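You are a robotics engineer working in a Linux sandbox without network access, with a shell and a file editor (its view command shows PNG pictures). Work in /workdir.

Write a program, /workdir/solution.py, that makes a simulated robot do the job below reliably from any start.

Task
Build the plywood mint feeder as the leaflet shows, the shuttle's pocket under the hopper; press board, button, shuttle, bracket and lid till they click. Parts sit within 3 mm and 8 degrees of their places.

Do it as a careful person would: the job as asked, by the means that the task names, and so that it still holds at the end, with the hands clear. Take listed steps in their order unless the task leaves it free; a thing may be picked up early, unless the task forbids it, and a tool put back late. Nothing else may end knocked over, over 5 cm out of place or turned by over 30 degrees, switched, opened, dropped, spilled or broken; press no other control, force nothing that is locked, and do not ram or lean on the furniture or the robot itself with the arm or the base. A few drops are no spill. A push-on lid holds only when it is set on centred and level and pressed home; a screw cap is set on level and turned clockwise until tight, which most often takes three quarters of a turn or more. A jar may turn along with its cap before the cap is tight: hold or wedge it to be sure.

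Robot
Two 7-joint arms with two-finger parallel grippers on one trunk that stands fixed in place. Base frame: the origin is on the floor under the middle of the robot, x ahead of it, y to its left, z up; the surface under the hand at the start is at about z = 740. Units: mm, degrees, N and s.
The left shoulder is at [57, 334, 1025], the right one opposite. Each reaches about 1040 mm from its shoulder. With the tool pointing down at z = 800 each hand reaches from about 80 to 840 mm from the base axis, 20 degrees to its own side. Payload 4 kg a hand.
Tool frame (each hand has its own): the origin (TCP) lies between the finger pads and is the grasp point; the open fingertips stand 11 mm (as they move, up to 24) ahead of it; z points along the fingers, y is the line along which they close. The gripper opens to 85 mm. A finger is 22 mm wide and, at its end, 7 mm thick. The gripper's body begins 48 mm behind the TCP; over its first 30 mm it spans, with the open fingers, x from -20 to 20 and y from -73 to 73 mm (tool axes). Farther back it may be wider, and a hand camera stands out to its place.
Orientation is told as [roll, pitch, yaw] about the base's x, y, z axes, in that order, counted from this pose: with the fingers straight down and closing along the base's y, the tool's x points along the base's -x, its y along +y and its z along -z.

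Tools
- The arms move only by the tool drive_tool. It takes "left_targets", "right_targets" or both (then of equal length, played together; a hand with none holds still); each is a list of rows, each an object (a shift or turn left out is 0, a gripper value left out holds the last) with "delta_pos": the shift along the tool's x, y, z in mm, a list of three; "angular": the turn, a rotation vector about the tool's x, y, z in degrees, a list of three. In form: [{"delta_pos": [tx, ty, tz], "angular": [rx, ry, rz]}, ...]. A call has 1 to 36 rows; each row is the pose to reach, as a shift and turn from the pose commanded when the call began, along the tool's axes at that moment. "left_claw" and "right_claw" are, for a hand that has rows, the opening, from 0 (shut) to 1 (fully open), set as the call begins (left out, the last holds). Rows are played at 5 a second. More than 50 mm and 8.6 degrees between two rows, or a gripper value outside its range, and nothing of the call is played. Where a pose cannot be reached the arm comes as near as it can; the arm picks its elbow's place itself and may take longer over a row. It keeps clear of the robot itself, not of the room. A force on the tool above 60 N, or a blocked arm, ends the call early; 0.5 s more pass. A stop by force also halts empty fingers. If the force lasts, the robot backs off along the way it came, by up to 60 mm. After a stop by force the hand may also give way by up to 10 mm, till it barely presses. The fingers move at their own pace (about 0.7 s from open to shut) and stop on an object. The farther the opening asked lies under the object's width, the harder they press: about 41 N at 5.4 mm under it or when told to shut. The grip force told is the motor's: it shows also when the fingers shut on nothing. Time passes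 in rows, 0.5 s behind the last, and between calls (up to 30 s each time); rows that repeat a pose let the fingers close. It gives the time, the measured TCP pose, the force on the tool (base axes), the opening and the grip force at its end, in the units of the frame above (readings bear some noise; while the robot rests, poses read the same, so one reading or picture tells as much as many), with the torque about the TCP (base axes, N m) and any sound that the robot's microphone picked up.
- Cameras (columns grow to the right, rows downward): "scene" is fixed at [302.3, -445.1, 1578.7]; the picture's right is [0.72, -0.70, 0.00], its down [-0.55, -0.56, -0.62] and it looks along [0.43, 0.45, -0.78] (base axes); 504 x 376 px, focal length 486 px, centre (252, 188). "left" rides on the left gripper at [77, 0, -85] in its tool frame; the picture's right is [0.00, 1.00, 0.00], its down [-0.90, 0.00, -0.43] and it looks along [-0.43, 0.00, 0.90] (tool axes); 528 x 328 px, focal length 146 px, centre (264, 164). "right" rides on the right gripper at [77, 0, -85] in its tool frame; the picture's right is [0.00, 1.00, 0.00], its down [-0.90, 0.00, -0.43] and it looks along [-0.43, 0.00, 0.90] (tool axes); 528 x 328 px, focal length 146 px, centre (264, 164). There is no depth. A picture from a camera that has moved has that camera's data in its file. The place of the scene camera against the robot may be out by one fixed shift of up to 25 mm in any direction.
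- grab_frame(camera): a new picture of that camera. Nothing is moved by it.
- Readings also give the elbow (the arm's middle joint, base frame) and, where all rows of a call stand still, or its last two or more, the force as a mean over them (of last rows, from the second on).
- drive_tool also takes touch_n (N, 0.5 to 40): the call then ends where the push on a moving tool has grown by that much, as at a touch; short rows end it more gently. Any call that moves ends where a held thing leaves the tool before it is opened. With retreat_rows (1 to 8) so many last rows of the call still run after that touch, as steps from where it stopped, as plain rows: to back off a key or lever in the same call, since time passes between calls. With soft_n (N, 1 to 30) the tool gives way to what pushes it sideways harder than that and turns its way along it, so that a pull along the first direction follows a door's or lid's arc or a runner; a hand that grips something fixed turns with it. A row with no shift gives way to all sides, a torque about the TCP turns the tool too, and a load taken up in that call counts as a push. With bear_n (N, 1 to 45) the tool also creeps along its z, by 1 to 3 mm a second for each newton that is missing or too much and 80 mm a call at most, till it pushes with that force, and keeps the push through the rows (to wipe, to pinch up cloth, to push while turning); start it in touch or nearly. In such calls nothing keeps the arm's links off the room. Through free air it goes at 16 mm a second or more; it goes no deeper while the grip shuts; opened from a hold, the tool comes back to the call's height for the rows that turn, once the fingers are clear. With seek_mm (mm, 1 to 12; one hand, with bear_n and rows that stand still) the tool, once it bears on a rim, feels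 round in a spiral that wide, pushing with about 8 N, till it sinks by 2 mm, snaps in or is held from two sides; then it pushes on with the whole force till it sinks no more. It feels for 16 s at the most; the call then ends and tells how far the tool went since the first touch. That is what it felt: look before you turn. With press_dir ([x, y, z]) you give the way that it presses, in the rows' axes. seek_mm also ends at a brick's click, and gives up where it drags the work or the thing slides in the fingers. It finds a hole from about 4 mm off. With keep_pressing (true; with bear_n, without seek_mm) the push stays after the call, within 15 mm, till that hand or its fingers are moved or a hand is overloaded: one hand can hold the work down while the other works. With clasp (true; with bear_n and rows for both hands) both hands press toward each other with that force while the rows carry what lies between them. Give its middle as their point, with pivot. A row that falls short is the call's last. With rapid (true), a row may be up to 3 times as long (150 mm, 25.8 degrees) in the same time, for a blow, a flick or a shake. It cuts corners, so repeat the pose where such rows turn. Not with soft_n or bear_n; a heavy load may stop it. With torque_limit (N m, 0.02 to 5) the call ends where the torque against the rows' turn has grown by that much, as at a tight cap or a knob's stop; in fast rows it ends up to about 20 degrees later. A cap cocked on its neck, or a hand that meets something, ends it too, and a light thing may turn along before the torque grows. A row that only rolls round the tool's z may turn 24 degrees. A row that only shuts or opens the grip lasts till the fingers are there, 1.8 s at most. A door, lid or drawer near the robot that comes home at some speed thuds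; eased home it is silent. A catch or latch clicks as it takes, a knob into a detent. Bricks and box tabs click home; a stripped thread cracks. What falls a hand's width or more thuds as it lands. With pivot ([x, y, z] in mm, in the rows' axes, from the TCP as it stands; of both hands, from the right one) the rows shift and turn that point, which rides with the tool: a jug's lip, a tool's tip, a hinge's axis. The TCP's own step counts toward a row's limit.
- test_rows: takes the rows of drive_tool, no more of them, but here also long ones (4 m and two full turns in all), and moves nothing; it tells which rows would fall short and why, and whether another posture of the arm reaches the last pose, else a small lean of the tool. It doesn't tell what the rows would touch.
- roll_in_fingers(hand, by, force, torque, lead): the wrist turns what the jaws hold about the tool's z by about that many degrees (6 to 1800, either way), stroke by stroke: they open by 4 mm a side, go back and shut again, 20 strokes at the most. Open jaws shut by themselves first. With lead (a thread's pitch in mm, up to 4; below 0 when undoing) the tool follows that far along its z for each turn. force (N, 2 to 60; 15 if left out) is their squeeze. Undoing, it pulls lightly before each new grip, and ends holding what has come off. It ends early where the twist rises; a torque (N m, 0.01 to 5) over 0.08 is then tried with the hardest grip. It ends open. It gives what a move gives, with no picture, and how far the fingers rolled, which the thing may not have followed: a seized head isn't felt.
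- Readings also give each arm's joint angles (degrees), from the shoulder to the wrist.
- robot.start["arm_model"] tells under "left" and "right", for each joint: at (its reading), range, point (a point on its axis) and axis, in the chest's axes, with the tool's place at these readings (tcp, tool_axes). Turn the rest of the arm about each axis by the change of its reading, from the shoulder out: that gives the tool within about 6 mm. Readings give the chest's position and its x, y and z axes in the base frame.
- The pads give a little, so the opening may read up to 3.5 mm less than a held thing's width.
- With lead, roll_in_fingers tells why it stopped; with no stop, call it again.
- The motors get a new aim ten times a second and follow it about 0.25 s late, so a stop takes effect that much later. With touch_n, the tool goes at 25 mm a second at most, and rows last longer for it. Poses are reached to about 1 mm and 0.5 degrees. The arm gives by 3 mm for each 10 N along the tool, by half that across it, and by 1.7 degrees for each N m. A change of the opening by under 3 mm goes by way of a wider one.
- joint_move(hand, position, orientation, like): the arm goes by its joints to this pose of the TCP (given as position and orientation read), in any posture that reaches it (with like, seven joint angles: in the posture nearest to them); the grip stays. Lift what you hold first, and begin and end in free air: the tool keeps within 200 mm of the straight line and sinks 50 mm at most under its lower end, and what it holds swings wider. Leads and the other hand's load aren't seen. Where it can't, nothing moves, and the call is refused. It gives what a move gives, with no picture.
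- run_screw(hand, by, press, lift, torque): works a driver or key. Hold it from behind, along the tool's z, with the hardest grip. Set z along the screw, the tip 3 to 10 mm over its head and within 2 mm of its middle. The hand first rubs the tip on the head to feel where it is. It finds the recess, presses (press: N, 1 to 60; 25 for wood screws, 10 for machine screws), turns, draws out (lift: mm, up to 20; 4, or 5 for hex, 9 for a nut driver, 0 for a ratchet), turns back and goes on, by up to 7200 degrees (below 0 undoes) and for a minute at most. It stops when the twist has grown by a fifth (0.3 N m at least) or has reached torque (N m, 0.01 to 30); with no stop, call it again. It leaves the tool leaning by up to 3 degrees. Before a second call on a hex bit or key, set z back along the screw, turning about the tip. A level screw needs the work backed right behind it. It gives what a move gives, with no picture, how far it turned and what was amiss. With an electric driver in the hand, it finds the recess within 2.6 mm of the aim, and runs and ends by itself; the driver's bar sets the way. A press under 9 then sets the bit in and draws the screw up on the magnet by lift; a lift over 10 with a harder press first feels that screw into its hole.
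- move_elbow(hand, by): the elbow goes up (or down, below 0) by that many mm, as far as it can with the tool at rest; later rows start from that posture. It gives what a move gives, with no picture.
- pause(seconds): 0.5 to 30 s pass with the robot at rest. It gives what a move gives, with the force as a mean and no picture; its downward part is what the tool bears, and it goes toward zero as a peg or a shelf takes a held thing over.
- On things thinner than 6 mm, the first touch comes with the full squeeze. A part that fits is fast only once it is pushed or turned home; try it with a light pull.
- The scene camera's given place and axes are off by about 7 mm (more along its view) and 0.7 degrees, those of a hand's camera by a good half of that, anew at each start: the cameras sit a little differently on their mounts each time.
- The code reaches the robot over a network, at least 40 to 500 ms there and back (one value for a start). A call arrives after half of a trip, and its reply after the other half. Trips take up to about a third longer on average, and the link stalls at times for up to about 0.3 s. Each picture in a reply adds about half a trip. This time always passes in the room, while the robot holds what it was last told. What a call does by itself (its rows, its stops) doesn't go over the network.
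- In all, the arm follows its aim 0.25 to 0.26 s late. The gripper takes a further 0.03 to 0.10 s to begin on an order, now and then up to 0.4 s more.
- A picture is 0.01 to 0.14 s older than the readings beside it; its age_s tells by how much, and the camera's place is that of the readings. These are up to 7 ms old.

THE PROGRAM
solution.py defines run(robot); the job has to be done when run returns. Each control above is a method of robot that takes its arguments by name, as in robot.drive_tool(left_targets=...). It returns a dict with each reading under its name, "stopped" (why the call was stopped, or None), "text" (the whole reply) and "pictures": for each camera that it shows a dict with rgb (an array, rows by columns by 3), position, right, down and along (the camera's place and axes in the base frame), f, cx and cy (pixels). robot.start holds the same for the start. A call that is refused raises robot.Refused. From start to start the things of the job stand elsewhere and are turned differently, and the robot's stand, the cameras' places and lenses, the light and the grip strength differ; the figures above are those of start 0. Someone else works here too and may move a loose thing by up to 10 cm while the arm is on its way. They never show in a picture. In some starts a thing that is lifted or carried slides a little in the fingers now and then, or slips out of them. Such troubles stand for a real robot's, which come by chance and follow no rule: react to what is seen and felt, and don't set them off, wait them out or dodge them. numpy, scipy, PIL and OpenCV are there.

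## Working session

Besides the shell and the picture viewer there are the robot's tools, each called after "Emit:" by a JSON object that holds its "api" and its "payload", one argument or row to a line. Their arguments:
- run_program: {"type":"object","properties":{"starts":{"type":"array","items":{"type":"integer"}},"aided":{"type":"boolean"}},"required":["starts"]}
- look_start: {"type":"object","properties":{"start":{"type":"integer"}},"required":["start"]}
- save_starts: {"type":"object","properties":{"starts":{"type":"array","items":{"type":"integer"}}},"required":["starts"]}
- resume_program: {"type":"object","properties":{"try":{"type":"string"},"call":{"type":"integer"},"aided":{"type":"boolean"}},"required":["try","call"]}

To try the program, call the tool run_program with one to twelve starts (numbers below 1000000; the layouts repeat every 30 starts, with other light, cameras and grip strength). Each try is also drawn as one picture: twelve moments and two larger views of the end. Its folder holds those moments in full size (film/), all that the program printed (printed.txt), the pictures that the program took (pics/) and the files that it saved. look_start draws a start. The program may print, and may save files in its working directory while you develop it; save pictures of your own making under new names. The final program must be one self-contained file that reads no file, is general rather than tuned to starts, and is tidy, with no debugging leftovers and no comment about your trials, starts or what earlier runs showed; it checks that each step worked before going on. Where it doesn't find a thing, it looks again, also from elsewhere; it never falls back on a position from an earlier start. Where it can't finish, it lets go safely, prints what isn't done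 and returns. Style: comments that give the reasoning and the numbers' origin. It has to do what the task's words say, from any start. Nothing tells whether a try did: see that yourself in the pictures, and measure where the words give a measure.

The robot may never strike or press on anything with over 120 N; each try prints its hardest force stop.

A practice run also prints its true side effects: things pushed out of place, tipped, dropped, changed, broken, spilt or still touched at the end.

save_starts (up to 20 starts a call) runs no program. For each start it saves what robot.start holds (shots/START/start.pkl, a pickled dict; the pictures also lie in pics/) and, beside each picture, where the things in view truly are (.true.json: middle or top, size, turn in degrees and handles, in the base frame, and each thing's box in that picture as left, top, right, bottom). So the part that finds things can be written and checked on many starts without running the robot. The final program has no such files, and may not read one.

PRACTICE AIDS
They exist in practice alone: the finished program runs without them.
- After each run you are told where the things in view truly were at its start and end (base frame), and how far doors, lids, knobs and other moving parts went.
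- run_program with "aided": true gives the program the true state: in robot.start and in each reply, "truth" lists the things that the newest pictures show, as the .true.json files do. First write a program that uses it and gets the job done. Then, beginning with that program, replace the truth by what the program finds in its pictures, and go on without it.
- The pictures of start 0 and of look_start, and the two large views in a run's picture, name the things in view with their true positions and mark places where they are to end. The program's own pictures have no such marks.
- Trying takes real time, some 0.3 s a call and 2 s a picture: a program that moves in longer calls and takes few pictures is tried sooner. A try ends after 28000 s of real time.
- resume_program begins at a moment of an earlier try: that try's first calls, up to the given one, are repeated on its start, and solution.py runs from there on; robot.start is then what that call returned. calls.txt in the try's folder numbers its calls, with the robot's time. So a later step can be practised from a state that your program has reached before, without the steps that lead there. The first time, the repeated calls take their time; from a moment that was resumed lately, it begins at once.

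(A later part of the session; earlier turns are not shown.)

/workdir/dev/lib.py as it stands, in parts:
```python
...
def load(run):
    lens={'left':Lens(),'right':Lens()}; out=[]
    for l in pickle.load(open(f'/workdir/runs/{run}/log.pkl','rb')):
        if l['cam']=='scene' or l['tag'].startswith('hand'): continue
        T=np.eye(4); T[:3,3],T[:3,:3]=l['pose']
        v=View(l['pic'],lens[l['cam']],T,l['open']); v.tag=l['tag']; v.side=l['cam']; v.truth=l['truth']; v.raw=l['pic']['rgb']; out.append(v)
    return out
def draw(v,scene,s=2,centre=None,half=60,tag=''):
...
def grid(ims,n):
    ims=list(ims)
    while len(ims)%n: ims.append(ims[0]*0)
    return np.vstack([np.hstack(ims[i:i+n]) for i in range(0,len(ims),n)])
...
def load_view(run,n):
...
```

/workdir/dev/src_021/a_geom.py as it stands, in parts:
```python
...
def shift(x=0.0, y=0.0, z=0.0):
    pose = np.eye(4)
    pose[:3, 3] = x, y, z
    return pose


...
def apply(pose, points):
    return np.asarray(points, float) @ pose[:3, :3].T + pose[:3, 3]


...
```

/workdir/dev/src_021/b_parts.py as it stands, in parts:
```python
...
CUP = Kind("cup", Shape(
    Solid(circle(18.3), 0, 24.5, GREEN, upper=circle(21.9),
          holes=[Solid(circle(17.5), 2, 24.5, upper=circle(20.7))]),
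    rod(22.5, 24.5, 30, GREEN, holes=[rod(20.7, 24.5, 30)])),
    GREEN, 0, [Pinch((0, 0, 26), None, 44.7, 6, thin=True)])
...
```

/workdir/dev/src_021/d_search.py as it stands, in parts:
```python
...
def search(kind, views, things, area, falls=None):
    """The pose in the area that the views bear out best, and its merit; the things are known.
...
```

```bash
cd /workdir && grep -n "fingers(\|thin\|squeeze" dev/src_016/*.py dev/src_015/*.py | cut -c1-220; sed 's/(v[0-9]*)//g' runs/021_start6/log.txt | sed -n '/confirm cup/,/confirm servo/p' | cut -c1-220;  sed 's/(v[0-9]*)//g' runs/021_start14/log.txt | sed -n '/confirm tube/,/confirm lid/p' | cut -c1-220
```

```text
dev/src_016/a_geom.py:3:Every thing on the mat has a small solid model. The models are matched to the pictures, first by
dev/src_016/a_geom.py:183:        """Points on the surface, close enough that nothing 6 mm thick passes between them."""
dev/src_016/b_parts.py:42:    """A sort of thing: its shape, the colour that it is found by and how it can be gripped.
dev/src_016/b_parts.py:44:    `folds` is 0 for a round thing, 2 for one that is the same after a half turn, else 1.
dev/src_016/c_vision.py:53:    odds /= odds.sum(0) + 0.1  # the rest is for colours that nothing of the kit has
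dev/src_016/c_vision.py:149:    def unclaimed(self, things):
dev/src_016/c_vision.py:150:        """1 where the picture shows something else than the hand and these things."""
dev/src_016/c_vision.py:152:        for thing in things:
dev/src_016/c_vision.py:153:            key = (thing.kind.name, thing.pose.tobytes())
dev/src_016/c_vision.py:155:                material, owner = self.render([thing.body])
dev/src_016/c_vision.py:157:                claim = (owner == 0) & (agrees | (thing.kind is LEAFLET))  # it pictures every part
dev/src_016/c_vision.py:178:        # An edge counts if it is in front, and is the strongest within 1.5 pixels.
dev/src_016/c_vision.py:243:    round looks for the edges within its reach, in pixels.
dev/src_016/c_vision.py:255:def calibrate(things, doubts, views, reaches):
dev/src_016/c_vision.py:256:    """Fits the things and the mounts of the cameras together. A mount may be out by some 5 mm and
dev/src_016/c_vision.py:257:    0.4 degrees; that shows because the views look at the same things from many sides."""
dev/src_016/c_vision.py:260:    firsts, count = [thing.pose for thing in things], len(things)
dev/src_016/c_vision.py:264:        for (k, thing), view in itertools.product(enumerate(things), views):
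dev/src_016/c_vision.py:265:            others = [other.body for other in things if other is not thing]
dev/src_016/c_vision.py:266:            matrix, vector = edge_equations(view, *thing.body, others, reach, np.eye(3))
dev/src_016/c_vision.py:271:        for thing, first, six in zip(things, firsts, change):
dev/src_016/c_vision.py:272:            thing.pose = nudged(thing.kind.shape, first, six, np.eye(3))
dev/src_016/d_search.py:4:# Finding things
dev/src_016/d_search.py:19:    """A kind of thing at a pose; the pose is None while it is not known."""
dev/src_016/d_search.py:33:def bodies(things):
dev/src_016/d_search.py:34:    return [thing.body for thing in things]
dev/src_016/d_search.py:45:def height_map(things):
dev/src_016/d_search.py:47:    for thing in things:
dev/src_016/d_search.py:48:        heights = np.maximum(heights, height_of(thing.kind.shape, thing.pose.tobytes()))
dev/src_016/d_search.py:64:    """The cells of the mat, without a rim of 12 mm. Nothing beyond it belongs to the job."""
dev/src_016/d_search.py:107:        """For each slide: the area whose colour fits, less that which doesn't and less the thing's
dev/src_016/d_search.py:133:def refit(kind, pose, views, things, loose, doubt=4):
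dev/src_016/d_search.py:135:    pose = fit(kind.shape, pose, views, doubt_of(kind, pose, doubt, loose), bodies(things),
dev/src_016/d_search.py:137:    return pose, merit(match(kind.shape, pose, views, bodies(things)))
dev/src_016/d_search.py:159:def search(kind, views, things, area, fallen=False):
dev/src_016/d_search.py:160:    """The pose in the area that the views bear out best, and its merit; the things are known."""
dev/src_016/d_search.py:161:    shape, others = kind.shape, bodies(things)
dev/src_016/d_search.py:162:    masks = [view.unclaimed(things) for view in views]
dev/src_016/d_search.py:163:    ground = ndimage.grey_opening(height_map(things), size=5) if fallen else np.full(MAP_X.shape, TABLE)
dev/src_016/e_arm.py:14:def clearance(points, things):
dev/src_016/e_arm.py:15:    """How near the points come to the things or the table; 30 mm stands for anything farther."""
dev/src_016/e_arm.py:18:    for thing in things:
dev/src_016/e_arm.py:19:        shape = thing.kind.shape
dev/src_016/e_arm.py:20:        if np.linalg.norm(np.clip(thing.middle, low, high) - thing.middle) < shape.radius + least:
dev/src_016/e_arm.py:21:            local = apply(inv(thing.pose), points)
dev/src_016/e_arm.py:51:    `held` is the thing in the hand, `grip` its pose in the tool's frame and `width` the opening on
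dev/src_016/e_arm.py:91:        """Points on the held thing, in the tool's frame."""
dev/src_016/e_arm.py:123:    def route(self, start, end, things, load=None):
dev/src_016/e_arm.py:131:        tall = [thing for thing in things if thing.kind is LEAFLET]
dev/src_016/e_arm.py:132:        floor = ndimage.grey_dilation(height_map([thing for thing in things if thing not in tall]), size=9) + 20
dev/src_016/e_arm.py:188:    def travel(self, target, things, opening=None):
dev/src_016/e_arm.py:189:        """Goes to the target without touching the things; the fingers open on the way up."""
dev/src_016/e_arm.py:190:        poses = self.route(self.pose, target, [thing for thing in things if thing is not self.held], self.load)
dev/src_016/e_arm.py:197:    def fingers(self, opening):
dev/src_016/e_arm.py:205:    def settle(self, target, within, pivot=(0, 0, 0)):
dev/src_016/e_arm.py:206:        """Brings a point of the tool over its place at the target, unless it touches something.
dev/src_016/e_arm.py:213:            if np.linalg.norm(off[:2]) < within and abs(off[2]) < 2.5 and gap(self.pose, target)[1] < 0.7:
dev/src_016/f_plan.py:11:    """The turns about its z that leave a thing the same."""
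dev/src_016/f_plan.py:61:def pose_cost(arm, tool, opening, things):
dev/src_016/f_plan.py:67:    room = clearance(points, things)
dev/src_016/f_plan.py:70:        room = min(room, clearance(sweep, things))
dev/src_016/f_plan.py:75:    """A thing is to be taken by an arm with a grasp, and brought to the pose `goal`."""
dev/src_016/f_plan.py:77:    def __init__(self, arm, thing, grasp, goal, cost):
dev/src_016/f_plan.py:78:        self.arm, self.thing, self.grasp, self.goal, self.cost = arm, thing, grasp, goal, cost
dev/src_016/f_plan.py:81:def takes(arms, thing, things):
dev/src_016/f_plan.py:82:    """The ways in which the thing can be taken, the best first."""
dev/src_016/f_plan.py:84:    for grasp, arm in itertools.product(grasps(thing.kind, thing.pose), arms):
dev/src_016/f_plan.py:85:        cost = pose_cost(arm, grasp.tool(thing.pose), grasp.pinch.width + TAKE_PLAY, things)
dev/src_016/f_plan.py:86:        cost += 1.5 * (not grasp.pinch.good) + grasp.askew(thing.pose)
dev/src_016/f_plan.py:87:        found.append(Move(arm, thing, grasp, None, cost))
dev/src_016/f_plan.py:91:def best_move(moves, goals, things, tries=150):
dev/src_016/f_plan.py:92:    """The best pair of a way to take the thing and one of the goals, which come with their costs."""
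dev/src_016/f_plan.py:95:        take = move.grasp.tool(move.thing.pose)
dev/src_016/f_plan.py:96:        put = goal @ inv(move.thing.pose) @ take
dev/src_016/f_plan.py:103:        others = [thing for thing in things if thing is not move.thing]
dev/src_016/f_plan.py:112:        load = apply(inv(take) @ move.thing.pose, move.thing.kind.shape.skin[::3])
dev/src_016/f_plan.py:113:        if move.arm.route(take, put, others, load) and move.arm.route(move.arm.parking, take, things):
dev/src_016/f_plan.py:114:            return Move(move.arm, move.thing, move.grasp, goal, cost)
dev/src_016/f_plan.py:118:def room_map(things, area):
dev/src_016/f_plan.py:119:    """For each cell, how far it is from the mat's rim and from the things. Tall ones count as 40 mm
dev/src_016/f_plan.py:121:    heights = height_map(things)
dev/src_016/f_plan.py:136:def base_places(arms, base, things, area):
dev/src_016/f_plan.py:138:    room = room_map([thing for thing in things if thing is not base], area)
dev/src_016/f_plan.py:154:def spare_places(arms, thing, rest, things, area):
dev/src_016/f_plan.py:155:    """Free places to set a thing down in this attitude, from which one of the arms takes it easily."""
dev/src_016/f_plan.py:156:    room = room_map([other for other in things if other is not thing], area)
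dev/src_016/f_plan.py:157:    size = np.linalg.norm((thing.kind.shape.high - thing.kind.shape.low)[:2]) / 2
dev/src_016/f_plan.py:164:            spots.append((strain ** 6 + 30 / min(free, 60) + np.linalg.norm(point - thing.middle) / 400, point))
dev/src_016/f_plan.py:169:    shape = thing.kind.shape
dev/src_016/f_plan.py:175:def best_drop(arm, goals, things):
dev/src_016/f_plan.py:176:    """The best of the goals, which come with their costs, for the thing that the arm holds."""
dev/src_016/f_plan.py:177:    others, options = [thing for thing in things if thing is not arm.held], []
dev/src_016/f_plan.py:188:def prod_pose(arms, point, things):
dev/src_016/f_plan.py:193:        options.append((pose_cost(arm, shift(z=10) @ tool, 0, things) + gap(arm.pose, tool)[0] / 1000, arm, tool))
dev/src_016/g_job.py:37:def top_of(thing):
dev/src_016/g_job.py:38:    return apply(thing.pose, thing.kind.shape.corners)[:, 2].max()
dev/src_016/g_job.py:41:def over(thing, tool, opening):
dev/src_016/g_job.py:42:    """The tool's pose, lifted till the fingers are 22 mm over the thing."""
dev/src_016/g_job.py:43:    return shift(z=top_of(thing) + 22 - apply(tool, hand_points(round(opening)))[:, 2].min()) @ tool
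dev/src_016/g_job.py:54:    def things(self):
dev/src_016/g_job.py:56:        return [thing for thing in self.kit if not thing.lost and not (thing.seat is not None and self.base.lost)]
dev/src_016/g_job.py:62:    def others(self, thing):
dev/src_016/g_job.py:63:        return [other for other in self.things if other is not thing]
dev/src_016/g_job.py:68:                other.travel(other.parking, self.things)
dev/src_016/g_job.py:69:        arm.travel(target, self.things, opening)
dev/src_016/g_job.py:71:    def put(self, thing, pose):
dev/src_016/g_job.py:72:        """Notes where a thing is. The base takes along what is built on it."""
dev/src_016/g_job.py:73:        thing.pose, thing.lost = pose, False
dev/src_016/g_job.py:74:        for part in self.kit if thing is self.base else ():
dev/src_016/g_job.py:78:    # --- Finding things ---
dev/src_016/g_job.py:81:        """Lifts the hands over everything, and brings each arm into the posture that the plans assume."""
dev/src_016/g_job.py:108:        for thing in self.kit[1:]:
dev/src_016/g_job.py:109:            pose, worth = search(thing.kind, views, self.things, self.area)
dev/src_016/g_job.py:110:            dbg(f"found {thing.kind.name} {worth:.2f}")  #D
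dev/src_016/g_job.py:111:            # Until the base has shown the cameras' errors, nothing fits well.
dev/src_016/g_job.py:112:            if worth > (FOUND if thing.kind.pinches and thing is not self.base else FOUND / 2):
dev/src_016/g_job.py:113:                self.put(thing, pose)
dev/src_016/g_job.py:114:                if thing is self.base:
dev/src_016/g_job.py:115:                    calibrate([thing], [(4, 4, 0, 0, 0, 2)], views, (8, 6, 5, 4, 3, 3, 2, 2))
dev/src_016/g_job.py:116:        sharp = [thing for thing in self.things if thing.kind not in (LEAFLET, TUBE, STAND, PAD)]
dev/src_016/g_job.py:117:        calibrate(sharp, [doubt_of(thing.kind, thing.pose, 3) for thing in sharp], views, (3, 2, 2))
dev/src_016/g_job.py:121:        top = max([TABLE + TUBE.shape.high[2]] + [top_of(thing) for thing in self.kit if thing.seat is not None])
dev/src_016/g_job.py:136:    def find_again(self, thing):
dev/src_016/g_job.py:137:        """Looks for a lost thing: round its last place, then over the whole mat."""
dev/src_016/g_job.py:141:        if thing.pose is not None:
dev/src_016/g_job.py:142:            rounds.insert(0, (self.stations_round(thing.middle), self.near(thing.middle, 200)))
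dev/src_016/g_job.py:143:        views, things = [], self.others(self.holder and self.holder.held)
dev/src_016/g_job.py:146:            options = [search(thing.kind, views, things, area)]
dev/src_016/g_job.py:147:            if thing.pose is not None:
dev/src_016/g_job.py:148:                options.append(refit(thing.kind, thing.pose, views[:3], things, thing is not self.base))
dev/src_016/g_job.py:149:            if max(worth for _, worth in options) < 0.6 and thing is not self.base:
dev/src_016/g_job.py:150:                options.append(search(thing.kind, views, things, area, fallen=True))
dev/src_016/g_job.py:152:            dbg(f"find again {thing.kind.name} {[round(float(w), 2) for _, w in options]} {None if pose is None else (pose[:3, 3], round(heading(pose)), round(lean(pose)))} {dbg_off(thing.kind, p
dev/src_016/g_job.py:154:                dbg_view(self, view, "again", [] if pose is None else [(thing.kind.shape, pose)], bodies(self.things))  #D
dev/src_016/g_job.py:156:                return self.put(thing, pose)
dev/src_016/g_job.py:157:        raise Trouble(f"the {thing.kind.name} was not found")
dev/src_016/g_job.py:159:    def confirm(self, thing, view):
dev/src_016/g_job.py:160:        """Fits a loose thing anew in a close view; gives how far it is from where it was thought to be.
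dev/src_016/g_job.py:162:        Some things look much the same after a half turn, and any may have been moved by 10 cm.
dev/src_016/g_job.py:164:        shape, others, options = thing.kind.shape, bodies(self.others(thing)), []
dev/src_016/g_job.py:165:        for angle in (0, 180) if thing.kind in (BOARD, SERVO, DECK) else (0,):
dev/src_016/g_job.py:166:            pose = thing.pose @ shift(*shape.centre) @ turn(z=angle) @ shift(*-shape.centre)
dev/src_016/g_job.py:167:            pose = fit(shape, pose, [view], doubt_of(thing.kind, pose, 3) * (1, 1, 0.1, 0.5, 0.5, 1), others)
dev/src_016/g_job.py:170:        moved = worth < 0.55 and search(thing.kind, [view], self.others(thing), self.near(thing.middle, 130))[1] > worth + 0.12
dev/src_016/g_job.py:171:        dbg(f"confirm {thing.kind.name} {[round(float(o[1]), 2) for o in options]} moved {np.round(gap(pose, thing.pose), 1)} {moved} {dbg_off(thing.kind, pose)}")  #D
dev/src_016/g_job.py:174:            thing.lost = True
dev/src_016/g_job.py:175:            raise Trouble(f"the {thing.kind.name} is not where it was")
dev/src_016/g_job.py:176:        off = gap(pose, thing.pose)
dev/src_016/g_job.py:177:        self.put(thing, pose)
dev/src_016/g_job.py:183:        """Fits the held thing in its hand's view; also gives how much better that fits than `grip`."""
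dev/src_016/g_job.py:200:        arm, thing, grasp, pinch = move.arm, move.thing, move.grasp, move.grasp.pinch
dev/src_016/g_job.py:202:        self.go(arm, over(thing, grasp.tool(thing.pose), opening), opening)
dev/src_016/g_job.py:203:        if self.confirm(thing, arm.look())[1] > 90:
dev/src_016/g_job.py:204:            raise Trouble(f"the {thing.kind.name} lies the other way round")
dev/src_016/g_job.py:205:        tool = grasp.tool(thing.pose)
dev/src_016/g_job.py:206:        arm.settle(shift(z=-16) @ over(thing, tool, opening), 1.2)
< truncated lines 157-318 >
...:
dev/src_015/g_job.py:72:    # --- Finding things ---
dev/src_015/g_job.py:75:        """Lifts the hands over everything, and brings each arm into the posture that the plans assume."""
dev/src_015/g_job.py:89:                    and arm.route(arm.pose, pose, self.things):
dev/src_015/g_job.py:103:        for thing in self.kit[1:]:
dev/src_015/g_job.py:104:            pose, worth = search(thing.kind, views, self.things, self.area)
dev/src_015/g_job.py:105:            dbg(f"found {thing.kind.name} {worth:.2f}")  #D
dev/src_015/g_job.py:106:            # Until the base has shown the cameras' errors, nothing fits well.
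dev/src_015/g_job.py:107:            if worth > (FOUND if thing.kind.pinches and thing is not self.base else FOUND / 2):
dev/src_015/g_job.py:108:                self.put(thing, pose)
dev/src_015/g_job.py:109:                if thing is self.base:
dev/src_015/g_job.py:110:                    calibrate([thing], [(4, 4, 0, 0, 0, 2)], views, (8, 6, 5, 4, 3, 3, 2, 2))
dev/src_015/g_job.py:111:        sharp = [thing for thing in self.things if thing.kind not in (LEAFLET, TUBE, STAND, PAD)]
dev/src_015/g_job.py:112:        calibrate(sharp, [doubt_of(thing.kind, thing.pose, 3) for thing in sharp], views, (3, 2, 2))
dev/src_015/g_job.py:119:        height = max([TABLE + 110] + [top_of(thing) for thing in self.kit if thing.seat is not None]) + 55
dev/src_015/g_job.py:126:    def find_again(self, thing):
dev/src_015/g_job.py:127:        """Looks for a lost thing: round its last place, then over the whole mat."""
dev/src_015/g_job.py:130:        if thing.pose is not None:
dev/src_015/g_job.py:131:            rounds.insert(0, (self.stations_round(thing.middle), self.near(thing.middle, 200)))
dev/src_015/g_job.py:135:            pose, worth = search(thing.kind, views, self.things, area)
dev/src_015/g_job.py:136:            if worth < 0.55 and thing is not self.base:
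dev/src_015/g_job.py:137:                pose, worth = max((pose, worth), search(thing.kind, views, self.things, area, True), key=lambda pair: pair[1])
dev/src_015/g_job.py:138:            dbg(f"find again {thing.kind.name} {worth:.2f} {None if pose is None else (pose[:3, 3], round(heading(pose)), round(lean(pose)))}")  #D
dev/src_015/g_job.py:140:                dbg_view(self, view, "again", [] if pose is None else [(thing.kind.shape, pose)], bodies(self.things))  #D
dev/src_015/g_job.py:142:                return self.put(thing, pose)
dev/src_015/g_job.py:143:        raise Trouble(f"the {thing.kind.name} was not found")
dev/src_015/g_job.py:145:    def confirm(self, thing, view):
dev/src_015/g_job.py:146:        """Fits a loose thing anew in a close view; gives how far it is from where it was thought to be.
dev/src_015/g_job.py:148:        Some things look much the same after a half turn, and any may have been moved by 10 cm.
dev/src_015/g_job.py:150:        shape, others, options = thing.kind.shape, bodies(self.others(thing)), []
dev/src_015/g_job.py:151:        for angle in (0, 180) if thing.kind in (BOARD, SERVO, DECK) else (0,):
dev/src_015/g_job.py:152:            pose = thing.pose @ shift(*shape.centre) @ turn(z=angle) @ shift(*-shape.centre)
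dev/src_015/g_job.py:153:            pose = fit(shape, pose, [view], doubt_of(thing.kind, pose, 3) * (1, 1, 0.1, 0.5, 0.5, 1), others)
dev/src_015/g_job.py:156:        moved = worth < 0.55 and search(thing.kind, [view], self.others(thing), self.near(thing.middle, 130))[1] > worth + 0.12
dev/src_015/g_job.py:157:        dbg(f"confirm {thing.kind.name} {[round(float(o[1]), 2) for o in options]} moved {np.round(gap(pose, thing.pose), 1)} {moved}")  #D
dev/src_015/g_job.py:160:            thing.lost = True
dev/src_015/g_job.py:161:            raise Trouble(f"the {thing.kind.name} is not where it was")
dev/src_015/g_job.py:162:        off = gap(pose, thing.pose)
dev/src_015/g_job.py:163:        self.put(thing, pose)
dev/src_015/g_job.py:169:        arm, thing, pinch = move.arm, move.thing, move.grasp.pinch
dev/src_015/g_job.py:171:        self.go(arm, over(thing, move.grasp.tool(thing.pose), opening), opening)
dev/src_015/g_job.py:172:        if self.confirm(thing, arm.look())[1] > 90:
dev/src_015/g_job.py:173:            raise Trouble(f"the {thing.kind.name} lies the other way round")
dev/src_015/g_job.py:174:        tool = move.grasp.tool(thing.pose)
dev/src_015/g_job.py:175:        arm.settle(shift(z=-16) @ over(thing, tool, opening), 1.2)
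dev/src_015/g_job.py:179:        dbg(f"take {thing.kind.name} {arm.side} tilt {move.grasp.tilt} good {pinch.good} off {(inv(tool) @ arm.pose)[:3, 3]} j {arm.joints}")  #D
dev/src_015/g_job.py:180:        thing.lost = True  # unless all goes well, the fingers may have pushed it
dev/src_015/g_job.py:182:            raise Trouble(f"the fingers did not get round the {thing.kind.name}")
dev/src_015/g_job.py:183:        arm.fingers(0)
dev/src_015/g_job.py:186:            arm.fingers(opening)
dev/src_015/g_job.py:187:            raise Trouble(f"the fingers did not close on the {thing.kind.name}")
dev/src_015/g_job.py:189:        grip = inv(arm.pose) @ thing.pose
dev/src_015/g_job.py:193:        arm.held, arm.pinch, thing.lost = thing, pinch, False
dev/src_015/g_job.py:197:        thing, arm.held = arm.held, None
dev/src_015/g_job.py:198:        arm.fingers(arm.pinch.width + LEAVE_PLAY)
dev/src_015/g_job.py:199:        arm.follow([over(thing, arm.pose, arm.opening)], 12)
dev/src_015/g_job.py:202:        thing = arm.held
dev/src_015/g_job.py:206:        dbg(f"set down {thing.kind.name} off {(thing.pose - goal)[:3, 3]} force {arm.force}")  #D
dev/src_015/g_job.py:208:        self.put(thing, shift(*(thing.pose - goal)[:2, 3]) @ goal)
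dev/src_015/g_job.py:209:        self.confirm(thing, arm.look())
dev/src_015/g_job.py:211:    def move_aside(self, thing, moves):
dev/src_015/g_job.py:212:        """Plans to set a thing down where it is easily taken: upright, or else nearer to upright."""
dev/src_015/g_job.py:213:        kind = thing.kind
dev/src_015/g_job.py:214:        rests = [kind.rests[kind is BRACKET]] + sorted((rest for rest in kind.falls if 30 < lean(rest) < lean(thing.pose) - 30), key=lean)
dev/src_015/g_job.py:216:            goals = spare_places(self.arms, thing, rest, self.things, self.area)
dev/src_015/g_job.py:220:                move = best_move(moves[first:first + 12], goals, self.things)
dev/src_015/g_job.py:226:        places = base_places(self.arms, self.base, self.things, self.area)
dev/src_015/g_job.py:228:            move = best_move(takes(self.arms, self.base, self.things), places[:200], self.things)
dev/src_015/g_job.py:250:        thing, seat = arm.held, inv(self.base.pose) @ goal
dev/src_015/g_job.py:256:            return thing.pose[2, 3] - TABLE - seat[2, 3]
dev/src_015/g_job.py:262:            dbg(f"  {what}: {(inv(self.base.pose @ seat) @ thing.pose)[:3, 3]} {rotvec(inv(self.base.pose @ seat) @ thing.pose)} F {arm.force} o {arm.opening} {dbg_extra(reply)}")  #D
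dev/src_015/g_job.py:284:            raise Trouble(f"the {thing.kind.name} did not go into its place")
dev/src_015/g_job.py:287:        thing.seat = seat
dev/src_015/g_job.py:289:        others = bodies(self.others(thing))
dev/src_015/g_job.py:290:        pose = fit(thing.kind.shape, thing.pose, [view], (2, 2, 0, 0, 0, 2 * bool(thing.kind.folds)), others)
dev/src_015/g_job.py:291:        dbg(f"  seated {thing.kind.name} {merit(match(thing.kind.shape, pose, [view], others)):.2f} {(inv(thing.pose) @ pose)[:3, 3]} {rotvec(inv(thing.pose) @ pose)}")  #D
dev/src_015/g_job.py:292:        dbg_view(self, view, "seated", [(thing.kind.shape, pose)], others)  #D
dev/src_015/g_job.py:293:        thing.seat, thing.pose, step.part = inv(self.base.pose) @ pose, pose, thing
dev/src_015/g_job.py:303:                prod = prod_pose(self.arms, apply(steps[kind].part.pose, steps[kind].click_point), self.things)
dev/src_015/g_job.py:317:        parts = [thing for thing in self.things if thing.kind is step.kind and thing.seat is None]
dev/src_015/g_job.py:319:        moves = sorted((move for part in parts for move in takes(self.arms, part, self.things)), key=lambda move: move.cost)
dev/src_015/g_job.py:321:        direct = best_move([move for move in moves if abs(move.grasp.tilt) <= 15 or step.kind is WALL], goals, self.things)
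dev/src_015/g_job.py:322:        move = direct or self.move_aside(parts[0], [move for move in moves if move.thing is parts[0]])
dev/src_015/g_job.py:335:                thing = arm.held
dev/src_015/g_job.py:336:                rest = thing.kind.rests[thing.kind is BRACKET]
dev/src_015/g_job.py:337:                for _, goal in spare_places(self.arms, thing, rest, self.things, self.area):
dev/src_015/g_job.py:339:                    if pose_cost(arm, tool, arm.opening + LEAVE_PLAY, self.others(thing)) < 4:
dev/src_015/g_job.py:344:        for thing in self.kit:
dev/src_015/g_job.py:345:            if thing.lost and thing.kind.pinches:
dev/src_015/g_job.py:346:                self.find_again(thing)
dev/src_015/g_job.py:352:                if troubled or any(thing.lost and thing.kind.pinches for thing in self.kit):
dev/src_015/g_job.py:378:        arm.travel(arm.parking, job.things)
[282/113] confirm cup [0.47] moved [1.2 0. ] False <T [-0.1 -0.2  0. ] y0 t0/0>
[286/115] take cup left tilt 15 pinch 0 askew False off [ 0.8  0.  -0.1]
[288/117]   grip taken cup o 43.6 f 3.7 0.40 | 0.48 [-0.3  0.6  0. ] [ 0.1 -0.2  0.5] <T [-0.1  1.2  0.1] y0 t0/0>
[295/120]   base 0.77 shift [0.3 0.1] turn 0.06 <T [ 0.3 -0.9 -0.5] y-0 t0/0>
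[295/120]   grip hover cup o 43.6 f 3.7 0.44 | 0.45 [ 0.  -0.  -0.2] [ 0. -0.  0.] | 0.44 [-0.1 -0.  -0.1] [ 0.  -0.5  0. ] <T [0.1 0.5 0.3] y0 t0/0>
[297/121]   settled: [ 0.  -0.4  6.6] [ 0.1 -0.3 -0.1] F [ 0.8 -0.5  0. ] o 43.6 
[301/122]   5 N: [ 1.4  0.2 -4.1] [ 0.1 -0.4 -0. ] F [-0.6  0.3  2.6] o 43.6 
[305/125]   base 0.78 shift [-0.1 -0. ] turn 0.03 <T [ 0.5 -0.8 -0.5] y-0 t0/0>
[305/125]   grip hover cup o 43.6 f 3.4 0.13 | *0.41 [ 0.   0.  -3.2] [-0. -0. -0.] | 0.41 [ 0.4  0.  -3.7] [ 0.  -0.7  0. ] <T [ 1.   0.2 -4.2] y0 t1/0>
[307/126]   settled: [0.3 0.4 6.2] [-0.2  0.1 -0. ] F [-0.1  0.   0.6] o 43.6 
[311/127]   5 N: [ 0.6  0.5 -5.5] [-0.1 -0.1 -0.1] F [ 0.3 -0.7  3. ] o 43.6 
[315/130]   base 0.75 shift [ 0.1 -0.2] turn 0.01 <T [ 0.4 -0.7 -0.5] y-0 t0/0>
[315/130]   grip hover cup o 43.6 f 3.2 0.12 | *0.43 [ 0.  -0.  -3.8] [-0. -0. -0.] | 0.46 [ 1.2 -0.  -4.9] [ 0.  -0.3  0. ] <T [ 1.7  0.6 -5.5] y0 t0/0>
[321/134] TROUBLE the part left the fingers
[328/137]     reply left {'left_claw': 1.0} F [-1.1 -0.1 -1. ] {'heard': 'thud'} 
[339/142] find again cup 0.53 (array([388.7,  86.2, 755.2]), 3, 8) <T [-0.7 -1.3  2.9] y0 t9/8>
[363/149]   base 0.83 shift [-0.   0.2] turn 0.01 <T [ 0.4 -0.8 -0.5] y-0 t0/0>
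[363/149]   inspect board 0.74 misfit 0.10 showing 622 <T [ 0.1 -0.9 -0.2] y-0 t0/0>
[363/149]   inspect button 0.72 misfit 0.38 showing 378 <T [ 0.3 -1.   0.4] y0 t0/2>
[376/152] confirm cup [0.5] moved [1.  1.6] False <T [-1.5 -1.3  3. ] y0 t9/8>
[380/154] take cup left tilt 0 pinch 0 askew True off [-0.4  0.   0.7]
[382/156]   grip taken cup o 43.2 f 3.2 0.30 | 0.48 [-0.9 -0.  -0. ] [ 0.7 -0.2 -0.3] <T [ 1.7 -0.4 -3. ] y0 t10/8>
[384/157] TROUBLE the part left the fingers
[389/160]     reply left {'left_claw': 1.0} F [0.  0.  0.9] {'heard': 'thud'} 
[400/165] find again cup 0.50 (array([388.8,  89.4, 754.5]), 0, 8) <T [-0.2 -0.5  2.7] y0 t7/8>
[423/172]   base 0.83 shift [ 0.1 -0.1] turn -0.03 <T [ 0.4 -0.7 -0.5] y-0 t0/0>
[423/172]   inspect board 0.74 misfit 0.07 showing 621 <T [ 0.1 -0.8 -0.2] y-0 t0/0>
[423/172]   inspect button 0.73 misfit 0.37 showing 374 <T [ 0.3 -0.9  0.4] y0 t0/1>
[431/174] confirm cup [0.47] moved [1.6 4.4] False <T [0.3 1.2 2.7] y0 t7/8>
[436/176] take cup left tilt 0 pinch 0 askew True off [ 0.   0.  -0.5]
[437/178]   grip taken cup o 44.5 f 7.4 0.10 | 0.39 [-3.4  0.5 -0. ] [-4.4 -0.6 -0.3] <T [-1.4  1.3 -3.8] y0 t9/8>
[442/181]   grip hover cup o 44.5 f 7.5 0.41 | 0.41 [ 0.  0. -0.] [ 0.  0. -0.] | 0.41 [ 0.7  0.  -0.7] [ 0.   1.3 -0. ] <T [-1.   1.9 -4. ] y0 t2/0>
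[448/183] set down cup lean 0 off [ 0.1 -0.5 -3.9] force [0.1 1.1 4. ]
[450/186] confirm cup [0.52] moved [1. 0.] False <T [-0.6  0.3  0. ] y0 t0/0>
[458/188] confirm cup [0.58] moved [0.5 0. ] False <T [-0.5 -0.2  0. ] y0 t0/0>
[462/190] take cup left tilt 0 pinch 0 askew False off [ 0.2 -0.4 -0.5]
[464/192]   grip taken cup o 44.8 f 7.9 0.49 | 0.55 [-0.4  0.4  0. ] [ 0.3 -0.2 -0.7] <T [0.1 0.8 0.1] y0 t0/0>
[470/195]   base 0.78 shift [ 0. -0.] turn -0.03 <T [ 0.3 -0.7 -0.5] y-0 t0/0>
[470/195]   grip hover cup o 44.8 f 7.6 0.46 | 0.46 [-0.   0.  -0.2] [ 0. -0. -0.] | 0.48 [-0.7 -0.   0.6] [ 0.  -0.7 -0. ] <T [ 1.   0.6 -0.3] y0 t0/0>
[473/197]   settled: [-0.3 -0.3  4.7] [-0.3 -0.1  0.2] F [-0.4 -0.6 -0.3] o 44.8 
[477/198]   5 N: [ 0.3 -0.1 -0.8] [-0.3 -0.2  0.2] F [0.8 1.1 5.2] o 44.8 
[484/204]   base 0.77 shift [-0.2  0.2] turn -0.02 <T [ 0.6 -0.9 -0.5] y0 t0/0>
[484/204]   seated cup 0.53 misfit 0.21 [ 0.4  0.7 -0.3] [ 0.8 -0.9 -0.3] <T [ 0.1 -1.2  0.3] y0 t0/1> <T [ 0.6 -0.9 -0. ] y0 t0/0>
[490/206] confirm servo [0.66, 0.47] moved [0.7 0.2] False <T [-0.3 -0.7 -0. ] y0 t0/0>
[543/283] confirm tube [0.36] moved [4.7 0. ] False <T [-2.8 -3.1 -0.5] y0 t0/0>
[550/287] take tube right tilt 30 pinch 0 askew False off [-0.2 -0.5 -0.3]
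[550/289]   grip taken tube o 26.6 f 6.4 0.10 | 0.06 [-1.8  0.8 -0. ] [0.5 1.6 1.3] <T [-2.5 -0.2 -1.9] y0 t1/0>
[555/292]   grip hover tube o 26.3 f 6.2 0.07 | *0.16 [ 0.  -0.   1.4] [-0. -0. -0.] | 0.05 [-0.2 -0.   0. ] [-0.   0.1 -0. ] <T [-11.8   0.2  13.5] y0 t1/0>
[556/293]     miss right [ 2.3  1.  10.5] 0.4 {'touch_n': 5}
[556/293]     reply right {'touch_n': 5} F [-0.7 -0.2 -0.2] {'stopped': "stopped in row 3 (right hand): the force on the tool changed by as much as was asked; the commanded pose now lies on the row's line, as far along a
[560/294] set down tube lean 0 off [ 2.1  1.5 16.1] force [-2.3  0.7  3.2]
[562/297] confirm tube [0.36] moved [1.2 0. ] False <T [-1.9 -4.2 -0.5] y0 t0/0>
[570/299] confirm tube [0.88] moved [5.3 0. ] False <T [ 0.2  0.7 -0.5] y0 t0/0>
[575/302] take tube right tilt 0 pinch 0 askew False off [-0.2 -0.4  0.4]
[576/304]   grip taken tube o 27.8 f 6.9 0.70 | 0.81 [-0.3  0.9  0. ] [-0.9 -0.8 -0.5] <T [ 0.7  0.  -0.2] y0 t0/0>
[583/307]   base 0.84 shift [ 0.3 -0.2] turn -0.05 <T [ 0.1  1.  -0.5] y0 t0/0>
[583/307]   grip hover tube o 27.8 f 7.2 0.62 | 0.62 [-0.  -0.  -0.1] [ 0. -0.  0.] | 0.63 [-0.3 -0.  -0.1] [ 0.  -0.5 -0. ] <T [ 0.4  0.8 -0. ] y0 t0/0>
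[586/309]   settled: [-0.2  0.3 16.9] [ 0.3 -0.2 -0.4] F [ 0.3  0.4 -0.1] o 27.8 
[588/310]   lowered: [-0.6 -0.3  2.2] [ 0.3 -0.1 -0.4] F [0.  1.1 0.4] o 27.8 
[594/315]   base 0.80 shift [-0.2  0.2] turn -0.00 <T [ 0.3  0.8 -0.5] y0 t0/0>
[594/315]   seated tube 0.55 misfit 0.68 [-2.7  0.2  1.1] [ 0.1  1.3 -0.2] <T [ 0.6  1.2 -1.1] y0 t0/1> <T [ 0.  -0.4 -0. ] y0 t0/0>
[601/318] confirm lid [0.83] moved [0.3 0. ] False <T [0.9 0.1 0.1] y0 t0/0>
```

```bash
cd /workdir && for k in cup tube lid; do echo == $k; grep -h "grip \(taken\|hover\) $k" runs/01[56]_start*/log.txt | sed 's/(v[0-9]*)//g' | awk '{printf "%s o%s f%s | ", $3,$6,$8} END {print ""}'; grep -h "grip \(taken\|hover\) $k" runs/021_start*/log.txt | sed 's/(v[0-9]*)//g' | awk '{printf "%s o%s f%s | ", $3,$6,$8} END {print ""}'; done; grep -h -B3 "left the tool" runs/01[56]_start*/log.txt | grep "grip\|take" | cut -c1-120
```

```text
== cup
taken o44.0 f| | hover o44.0 f| | taken o44.2 f| | hover o44.2 f| | taken o44.9 f| | taken o44.0 f| | hover o43.7 f| | taken o44.7 f| | hover o44.7 f| | taken o44.4 f| | hover o44.4 f| | taken o44.7 f| | hover o44.7 f| | taken o44.4 f0.63 | hover o44.4 f0.55 | taken o44.5 f0.62 | hover o44.5 f0.56 | taken o44.4 f0.45 | hover o44.4 f0.47 | taken o44.0 f0.37 | hover o43.4 f0.27 | taken o44.6 f0.44 | hover o44.6 f0.44 | taken o43.7 f0.45 | hover o43.7 f0.26 | taken o44.5 f0.64 | hover o44.5 f0.54 | taken o44.2 f0.46 | hover o44.2 f0.34 | taken o43.5 f0.45 | hover o43.5 f0.38 | taken o44.5 f0.40 | hover o44.5 f0.44 | taken o44.0 f0.61 | hover o44.0 f0.68 | taken o44.5 f0.57 | hover o44.5 f0.59 | 
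taken o44.7 f5.0 | hover o44.7 f5.4 | taken o44.9 f6.5 | hover o44.9 f6.6 | taken o44.4 f5.3 | hover o44.4 f5.4 | taken o44.8 f10.1 | hover o44.8 f10.5 | taken o43.2 f4.2 | hover o43.2 f4.4 | taken o44.6 f6.1 | hover o44.6 f6.3 | taken o44.2 f5.9 | hover o44.2 f6.5 | taken o43.6 f3.7 | hover o43.6 f3.7 | hover o43.6 f3.4 | hover o43.6 f3.2 | taken o43.2 f3.2 | taken o44.5 f7.4 | hover o44.5 f7.5 | taken o44.8 f7.9 | hover o44.8 f7.6 | taken o44.3 f6.0 | hover o44.3 f6.5 | taken o44.1 f5.6 | hover o44.1 f6.1 | taken o44.6 f4.8 | hover o44.6 f4.9 | 
== tube
taken o27.6 f| | hover o27.6 f| | taken o28.3 f| | hover o28.3 f| | taken o27.2 f| | hover o27.2 f| | taken o26.5 f| | hover o26.5 f| | taken o27.1 f| | hover o27.1 f| | taken o27.7 f| | hover o27.7 f| | taken o27.3 f0.70 | hover o27.3 f0.41 | taken o27.1 f0.60 | hover o27.1 f0.49 | taken o28.1 f0.63 | hover o28.1 f0.47 | taken o28.0 f0.44 | hover o28.0 f0.57 | taken o27.8 f0.62 | hover o27.8 f0.29 | taken o26.7 f0.57 | hover o26.7 f0.47 | taken o27.8 f0.66 | hover o27.8 f0.45 | taken o27.9 f0.60 | hover o27.9 f0.26 | taken o26.8 f0.65 | hover o26.4 f0.35 | hover o26.4 f0.36 | hover o26.4 f0.34 | hover o26.4 f0.36 | taken o27.1 f0.63 | hover o27.1 f0.44 | taken o27.7 f0.68 | hover o27.7 f0.32 | 
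taken o27.3 f5.6 | hover o27.3 f5.6 | taken o27.2 f7.6 | hover o27.2 f7.3 | taken o27.9 f6.9 | hover o27.9 f6.8 | taken o26.6 f6.4 | hover o26.3 f6.2 | taken o27.8 f6.9 | hover o27.8 f7.2 | taken o28.1 f7.5 | hover o28.1 f7.8 | taken o28.0 f6.5 | hover o28.0 f6.3 | taken o26.6 f6.6 | hover o26.6 f5.7 | taken o28.1 f10.2 | hover o28.1 f10.5 | taken o27.1 f5.8 | hover o27.1 f5.5 | taken o27.7 f5.6 | hover o27.7 f5.3 | 
== lid
taken o33.3 f| | taken o33.7 f| | hover o33.7 f| | taken o33.2 f| | hover o33.2 f| | taken o33.2 f| | hover o33.2 f| | taken o33.6 f| | taken o33.8 f| | hover o33.8 f| | taken o32.8 f| | hover o32.8 f| | taken o33.5 f| | hover o33.5 f| | taken o33.1 f0.64 | hover o33.1 f0.80 | hover o33.1 f0.76 | hover o33.1 f0.78 | hover o32.8 f0.78 | hover o32.8 f0.78 | hover o32.8 f0.74 | hover o32.8 f0.81 | hover o32.8 f0.79 | taken o33.3 f0.73 | hover o33.3 f0.84 | hover o33.3 f0.58 | hover o33.3 f0.52 | hover o33.3 f0.60 | hover o33.3 f0.53 | hover o33.3 f0.51 | hover o33.3 f0.53 | hover o33.3 f0.52 | taken o33.7 f0.64 | hover o33.7 f0.75 | hover o33.2 f0.58 | hover o33.2 f0.56 | hover o33.2 f0.53 | hover o33.2 f0.58 | hover o33.2 f0.55 | hover o33.2 f0.51 | hover o33.2 f0.54 | taken o33.1 f0.75 | hover o30.7 f0.07 | hover o30.1 f0.05 | hover o30.1 f0.10 | hover o30.1 f0.08 | hover o30.1 f0.09 | hover o30.1 f0.13 | hover o30.1 f0.08 | hover o30.1 f0.11 | hover o30.1 f0.07 | taken o33.3 f0.39 | hover o31.9 f0.46 | hover o31.9 f0.47 | hover o31.9 f0.48 | hover o31.9 f0.49 | hover o31.9 f0.46 | hover o31.9 f0.46 | hover o31.8 f0.49 | hover o33.2 f0.47 | hover o31.6 f0.54 | taken o33.4 f0.35 | hover o33.4 f0.52 | hover o33.4 f0.48 | hover o33.4 f0.48 | hover o33.4 f0.43 | hover o33.4 f0.49 | hover o33.4 f0.46 | hover o33.4 f0.50 | hover o33.4 f0.54 | taken o33.8 f0.48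 | hover o33.8 f0.42 | hover o33.8 f0.43 | hover o33.8 f0.43 | hover o33.8 f0.42 | hover o33.8 f0.46 | hover o33.8 f0.48 | hover o33.8 f0.46 | hover o33.8 f0.48 | hover o33.8 f0.52 | taken o32.7 f0.30 | hover o32.4 f0.50 | hover o32.4 f0.51 | hover o32.4 f0.43 | hover o32.4 f0.38 | hover o32.4 f0.53 | hover o32.1 f0.46 | hover o32.1 f0.50 | hover o32.1 f0.49 | hover o32.1 f0.58 | taken o33.2 f0.32 | taken o31.8 f0.34 | hover o31.8 f0.51 | hover o31.8 f0.51 | hover o31.8 f0.51 | hover o31.8 f0.48 | hover o31.8 f0.50 | hover o31.8 f0.52 | hover o31.8 f0.49 | hover o31.8 f0.49 | hover o31.8 f0.47 | taken o31.8 f0.34 | hover o31.8 f0.40 | hover o31.8 f0.46 | hover o31.8 f0.46 | hover o31.8 f0.46 | hover o31.8 f0.49 | hover o31.8 f0.49 | hover o31.8 f0.49 | hover o31.8 f0.47 | hover o31.8 f0.57 | taken o33.0 f0.33 | hover o33.0 f0.46 | hover o33.0 f0.48 | hover o33.0 f0.48 | hover o33.0 f0.45 | hover o33.0 f0.49 | hover o33.0 f0.47 | hover o33.0 f0.45 | hover o33.0 f0.49 | hover o33.0 f0.49 | taken o32.1 f0.31 | hover o32.1 f0.44 | hover o32.1 f0.48 | hover o32.1 f0.42 | hover o32.1 f0.46 | hover o32.1 f0.44 | hover o32.1 f0.49 | hover o32.1 f0.45 | hover o32.1 f0.44 | hover o32.1 f0.56 | taken o31.8 f0.32 | hover o31.8 f0.45 | hover o31.8 f0.49 | hover o31.8 f0.45 | hover o31.8 f0.41 | hover o31.8 f0.49 | hover o31.8 f0.48 | hover o31.8 f0.51 | hover o31.8 f0.51 | taken o33.2 f0.57 | hover o33.2 f0.69 | hover o32.9 f0.64 | hover o32.1 f0.64 | hover o32.1 f0.59 | hover o32.1 f0.64 | hover o32.1 f0.61 | hover o32.1 f0.61 | hover o32.1 f0.62 | taken o33.4 f0.69 | hover o33.4 f0.61 | hover o32.5 f0.60 | hover o32.5 f0.59 | hover o31.9 f0.59 | hover o31.9 f0.58 | hover o31.9 f0.61 | hover o31.9 f0.58 | hover o31.9 f0.60 | taken o33.3 f0.71 | hover o33.3 f0.81 | taken o32.8 f0.47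 | hover o32.8 f0.81 | hover o32.4 f0.51 | hover o32.4 f0.66 | hover o32.4 f0.65 | hover o32.4 f0.61 | hover o32.4 f0.66 | hover o32.4 f0.65 | hover o32.4 f0.66 | taken o32.1 f0.71 | hover o32.1 f0.76 | hover o32.1 f0.71 | hover o32.1 f0.76 | hover o32.1 f0.79 | hover o32.1 f0.76 | hover o32.1 f0.79 | hover o32.1 f0.81 | hover o32.1 f0.79 | 
taken o33.5 f6.2 | hover o33.5 f6.3 | taken o32.9 f7.1 | hover o32.9 f6.8 | taken o32.9 f4.8 | hover o32.5 f4.5 | taken o33.5 f11.0 | hover o33.2 f11.2 | taken o33.0 f6.6 | hover o33.0 f6.0 | taken o32.5 f6.5 | hover o32.5 f6.6 | taken o33.3 f9.4 | hover o33.3 f9.2 | taken o33.1 f5.7 | hover o33.1 f5.5 | taken o32.9 f7.0 | hover o32.9 f6.7 | taken o32.4 f3.7 | hover o32.4 f4.5 | 
[193/96]   grip taken cup o 44.9 0.28 | 0.52 [-1.2  0.4  0. ] [-0.3 -0.5  0.8] | 0.61 [-3.2  0.3  3.1] [-0.3 -1.1 -0.4]
[193/96]   (view 13 taken)
[397/224]   grip taken bracket o 33.7 0.50 | 0.66 [-0.4  0.3 -0. ] [-0.1  0.1 -0.1] | 0.66 [-0.4  0.3 -0. ] [-0.1  0.1 -
[397/224]   (view 42 taken)
[217/90]   grip taken button o 31.1 0.29 0.49 [-0.7 -0.6 -0. ] [-0.6  2.8 -0.1] <T [-1.  -0.7 -0.8] y0 t1/0>
(v1)[119/45] take base left tilt 0 good True askew False off [-0.5  1.  -0. ]
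[120/47]   grip taken base o 18.3 0.49 0.69 [-0.2 -0.6 -0. ] [ 0.4  0.1 -0.1] <T [-1.  -0.3  0.7] y-0 t0/0>
(v21)[269/134] take wall left tilt 0 good True askew False off [ 0.6  0.  -0. ]
[270/136]   grip taken wall o 6.3 0.45 0.63 [-1.1 -0.2 -0. ] [-0.2  0.3 -0.4] <T [-0.9 -0.6  0.2] y0 t0/0>
(v125)[1238/697] take lid left tilt 0 good True askew False off [-0.1 -0.7  0.5]
[1240/699]   grip taken lid o 33.2 0.19 0.32 [-1.5 -0.   0. ] [-0.5 -3.6 -0. ] <T [-0.5 -0.4 -0.2] y0 t179/0>
(v5)[154/64] take board left tilt 0 good True askew False off [-0.2 -0.  -0.9]
[156/66]   grip taken board o 54.0 0.48 0.68 [ 0.1 -0.7  0. ] [0.5 0.7 0.3] <T [-0.2 -0.6  0.5] y0 t0/0>
[258/133]   grip taken wall o 6.0 0.44 0.75 [-1.3 -0.2  0. ] [-0.1  0.2 -0.7] <T [-1.6 -0.5  0.6] y0 t0/1>
```

```bash
cd /workdir && python3 -c "
import json,glob
for t in json.load(open(glob.glob('shots/0/pics/*scene*.true.json')[0])) if isinstance(json.load(open(glob.glob('shots/0/pics/*scene*.true.json')[0])),list) else json.load(open(glob.glob('shots/0/pics/*scene*.true.json')[0]))['things']:
    print(t['name'],t.get('size'))
" 2>&1 | head -20
cat > dev/cupfit.py <<'EOF'
exec(open('/workdir/dev/lib.py').read())
import re
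data=[]
for d in sorted(glob.glob('/workdir/runs/021_start*')):
    run=d.split('/')[-1]; lines=open(d+'/log.txt').read().split('\n')
    for i,l in enumerate(lines[:-1]):
        if re.search(r'(confirm|grip taken|grip hover|seated) cup',l) and re.search(r' t[01]/',l):
            for n in re.findall(r'\(v(\d+)\)',lines[i+1]):
                v=load_view(run,int(n)); t=[t for t in v.truth if t['name']=='catch cup']
                if t and np.linalg.norm(t[0]['centre']-apply(v.poses[0],CUP.shape.centre))<10:
                    data.append((v,shift(*t[0]['centre'])@shift(z=-15),[x.body for x in v.things if x.kind is not CUP],l.split('] ')[1].split(' cup')[0].strip()))
print(len(data)); pickle.dump([(v.tag,T,k) for v,T,_,k in data],open('/tmp/cupviews.pkl','wb'))
ims=[draw(v,[(CUP.shape,T)],5,apply(T,[0,0,15]),42,k) for v,T,_,k in data[::5]]
cv2.imwrite('/tmp/a.png',grid(ims[:12],4))
EOF
OMP_NUM_THREADS=1 python3 dev/cupfit.py
```

```text
feeder base [190.0, 140.0, 59.0]
micro servo [32.0, 12.0, 34.0]
catch cup [45.0, 44.0, 30.0]
feeder wall [6.0, 58.0, 78.0]
feeder wall [6.0, 58.0, 78.0]
feeder deck [176.0, 58.0, 14.0]
hopper tube [28.0, 27.0, 85.0]
feeder controller board [74.0, 54.0, 10.0]
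feed button [31.0, 31.0, 23.0]
mint shuttle [55.0, 65.0, 18.0]
hopper bracket [62.0, 34.0, 21.0]
hopper lid [34.0, 34.0, 12.0]
59
```

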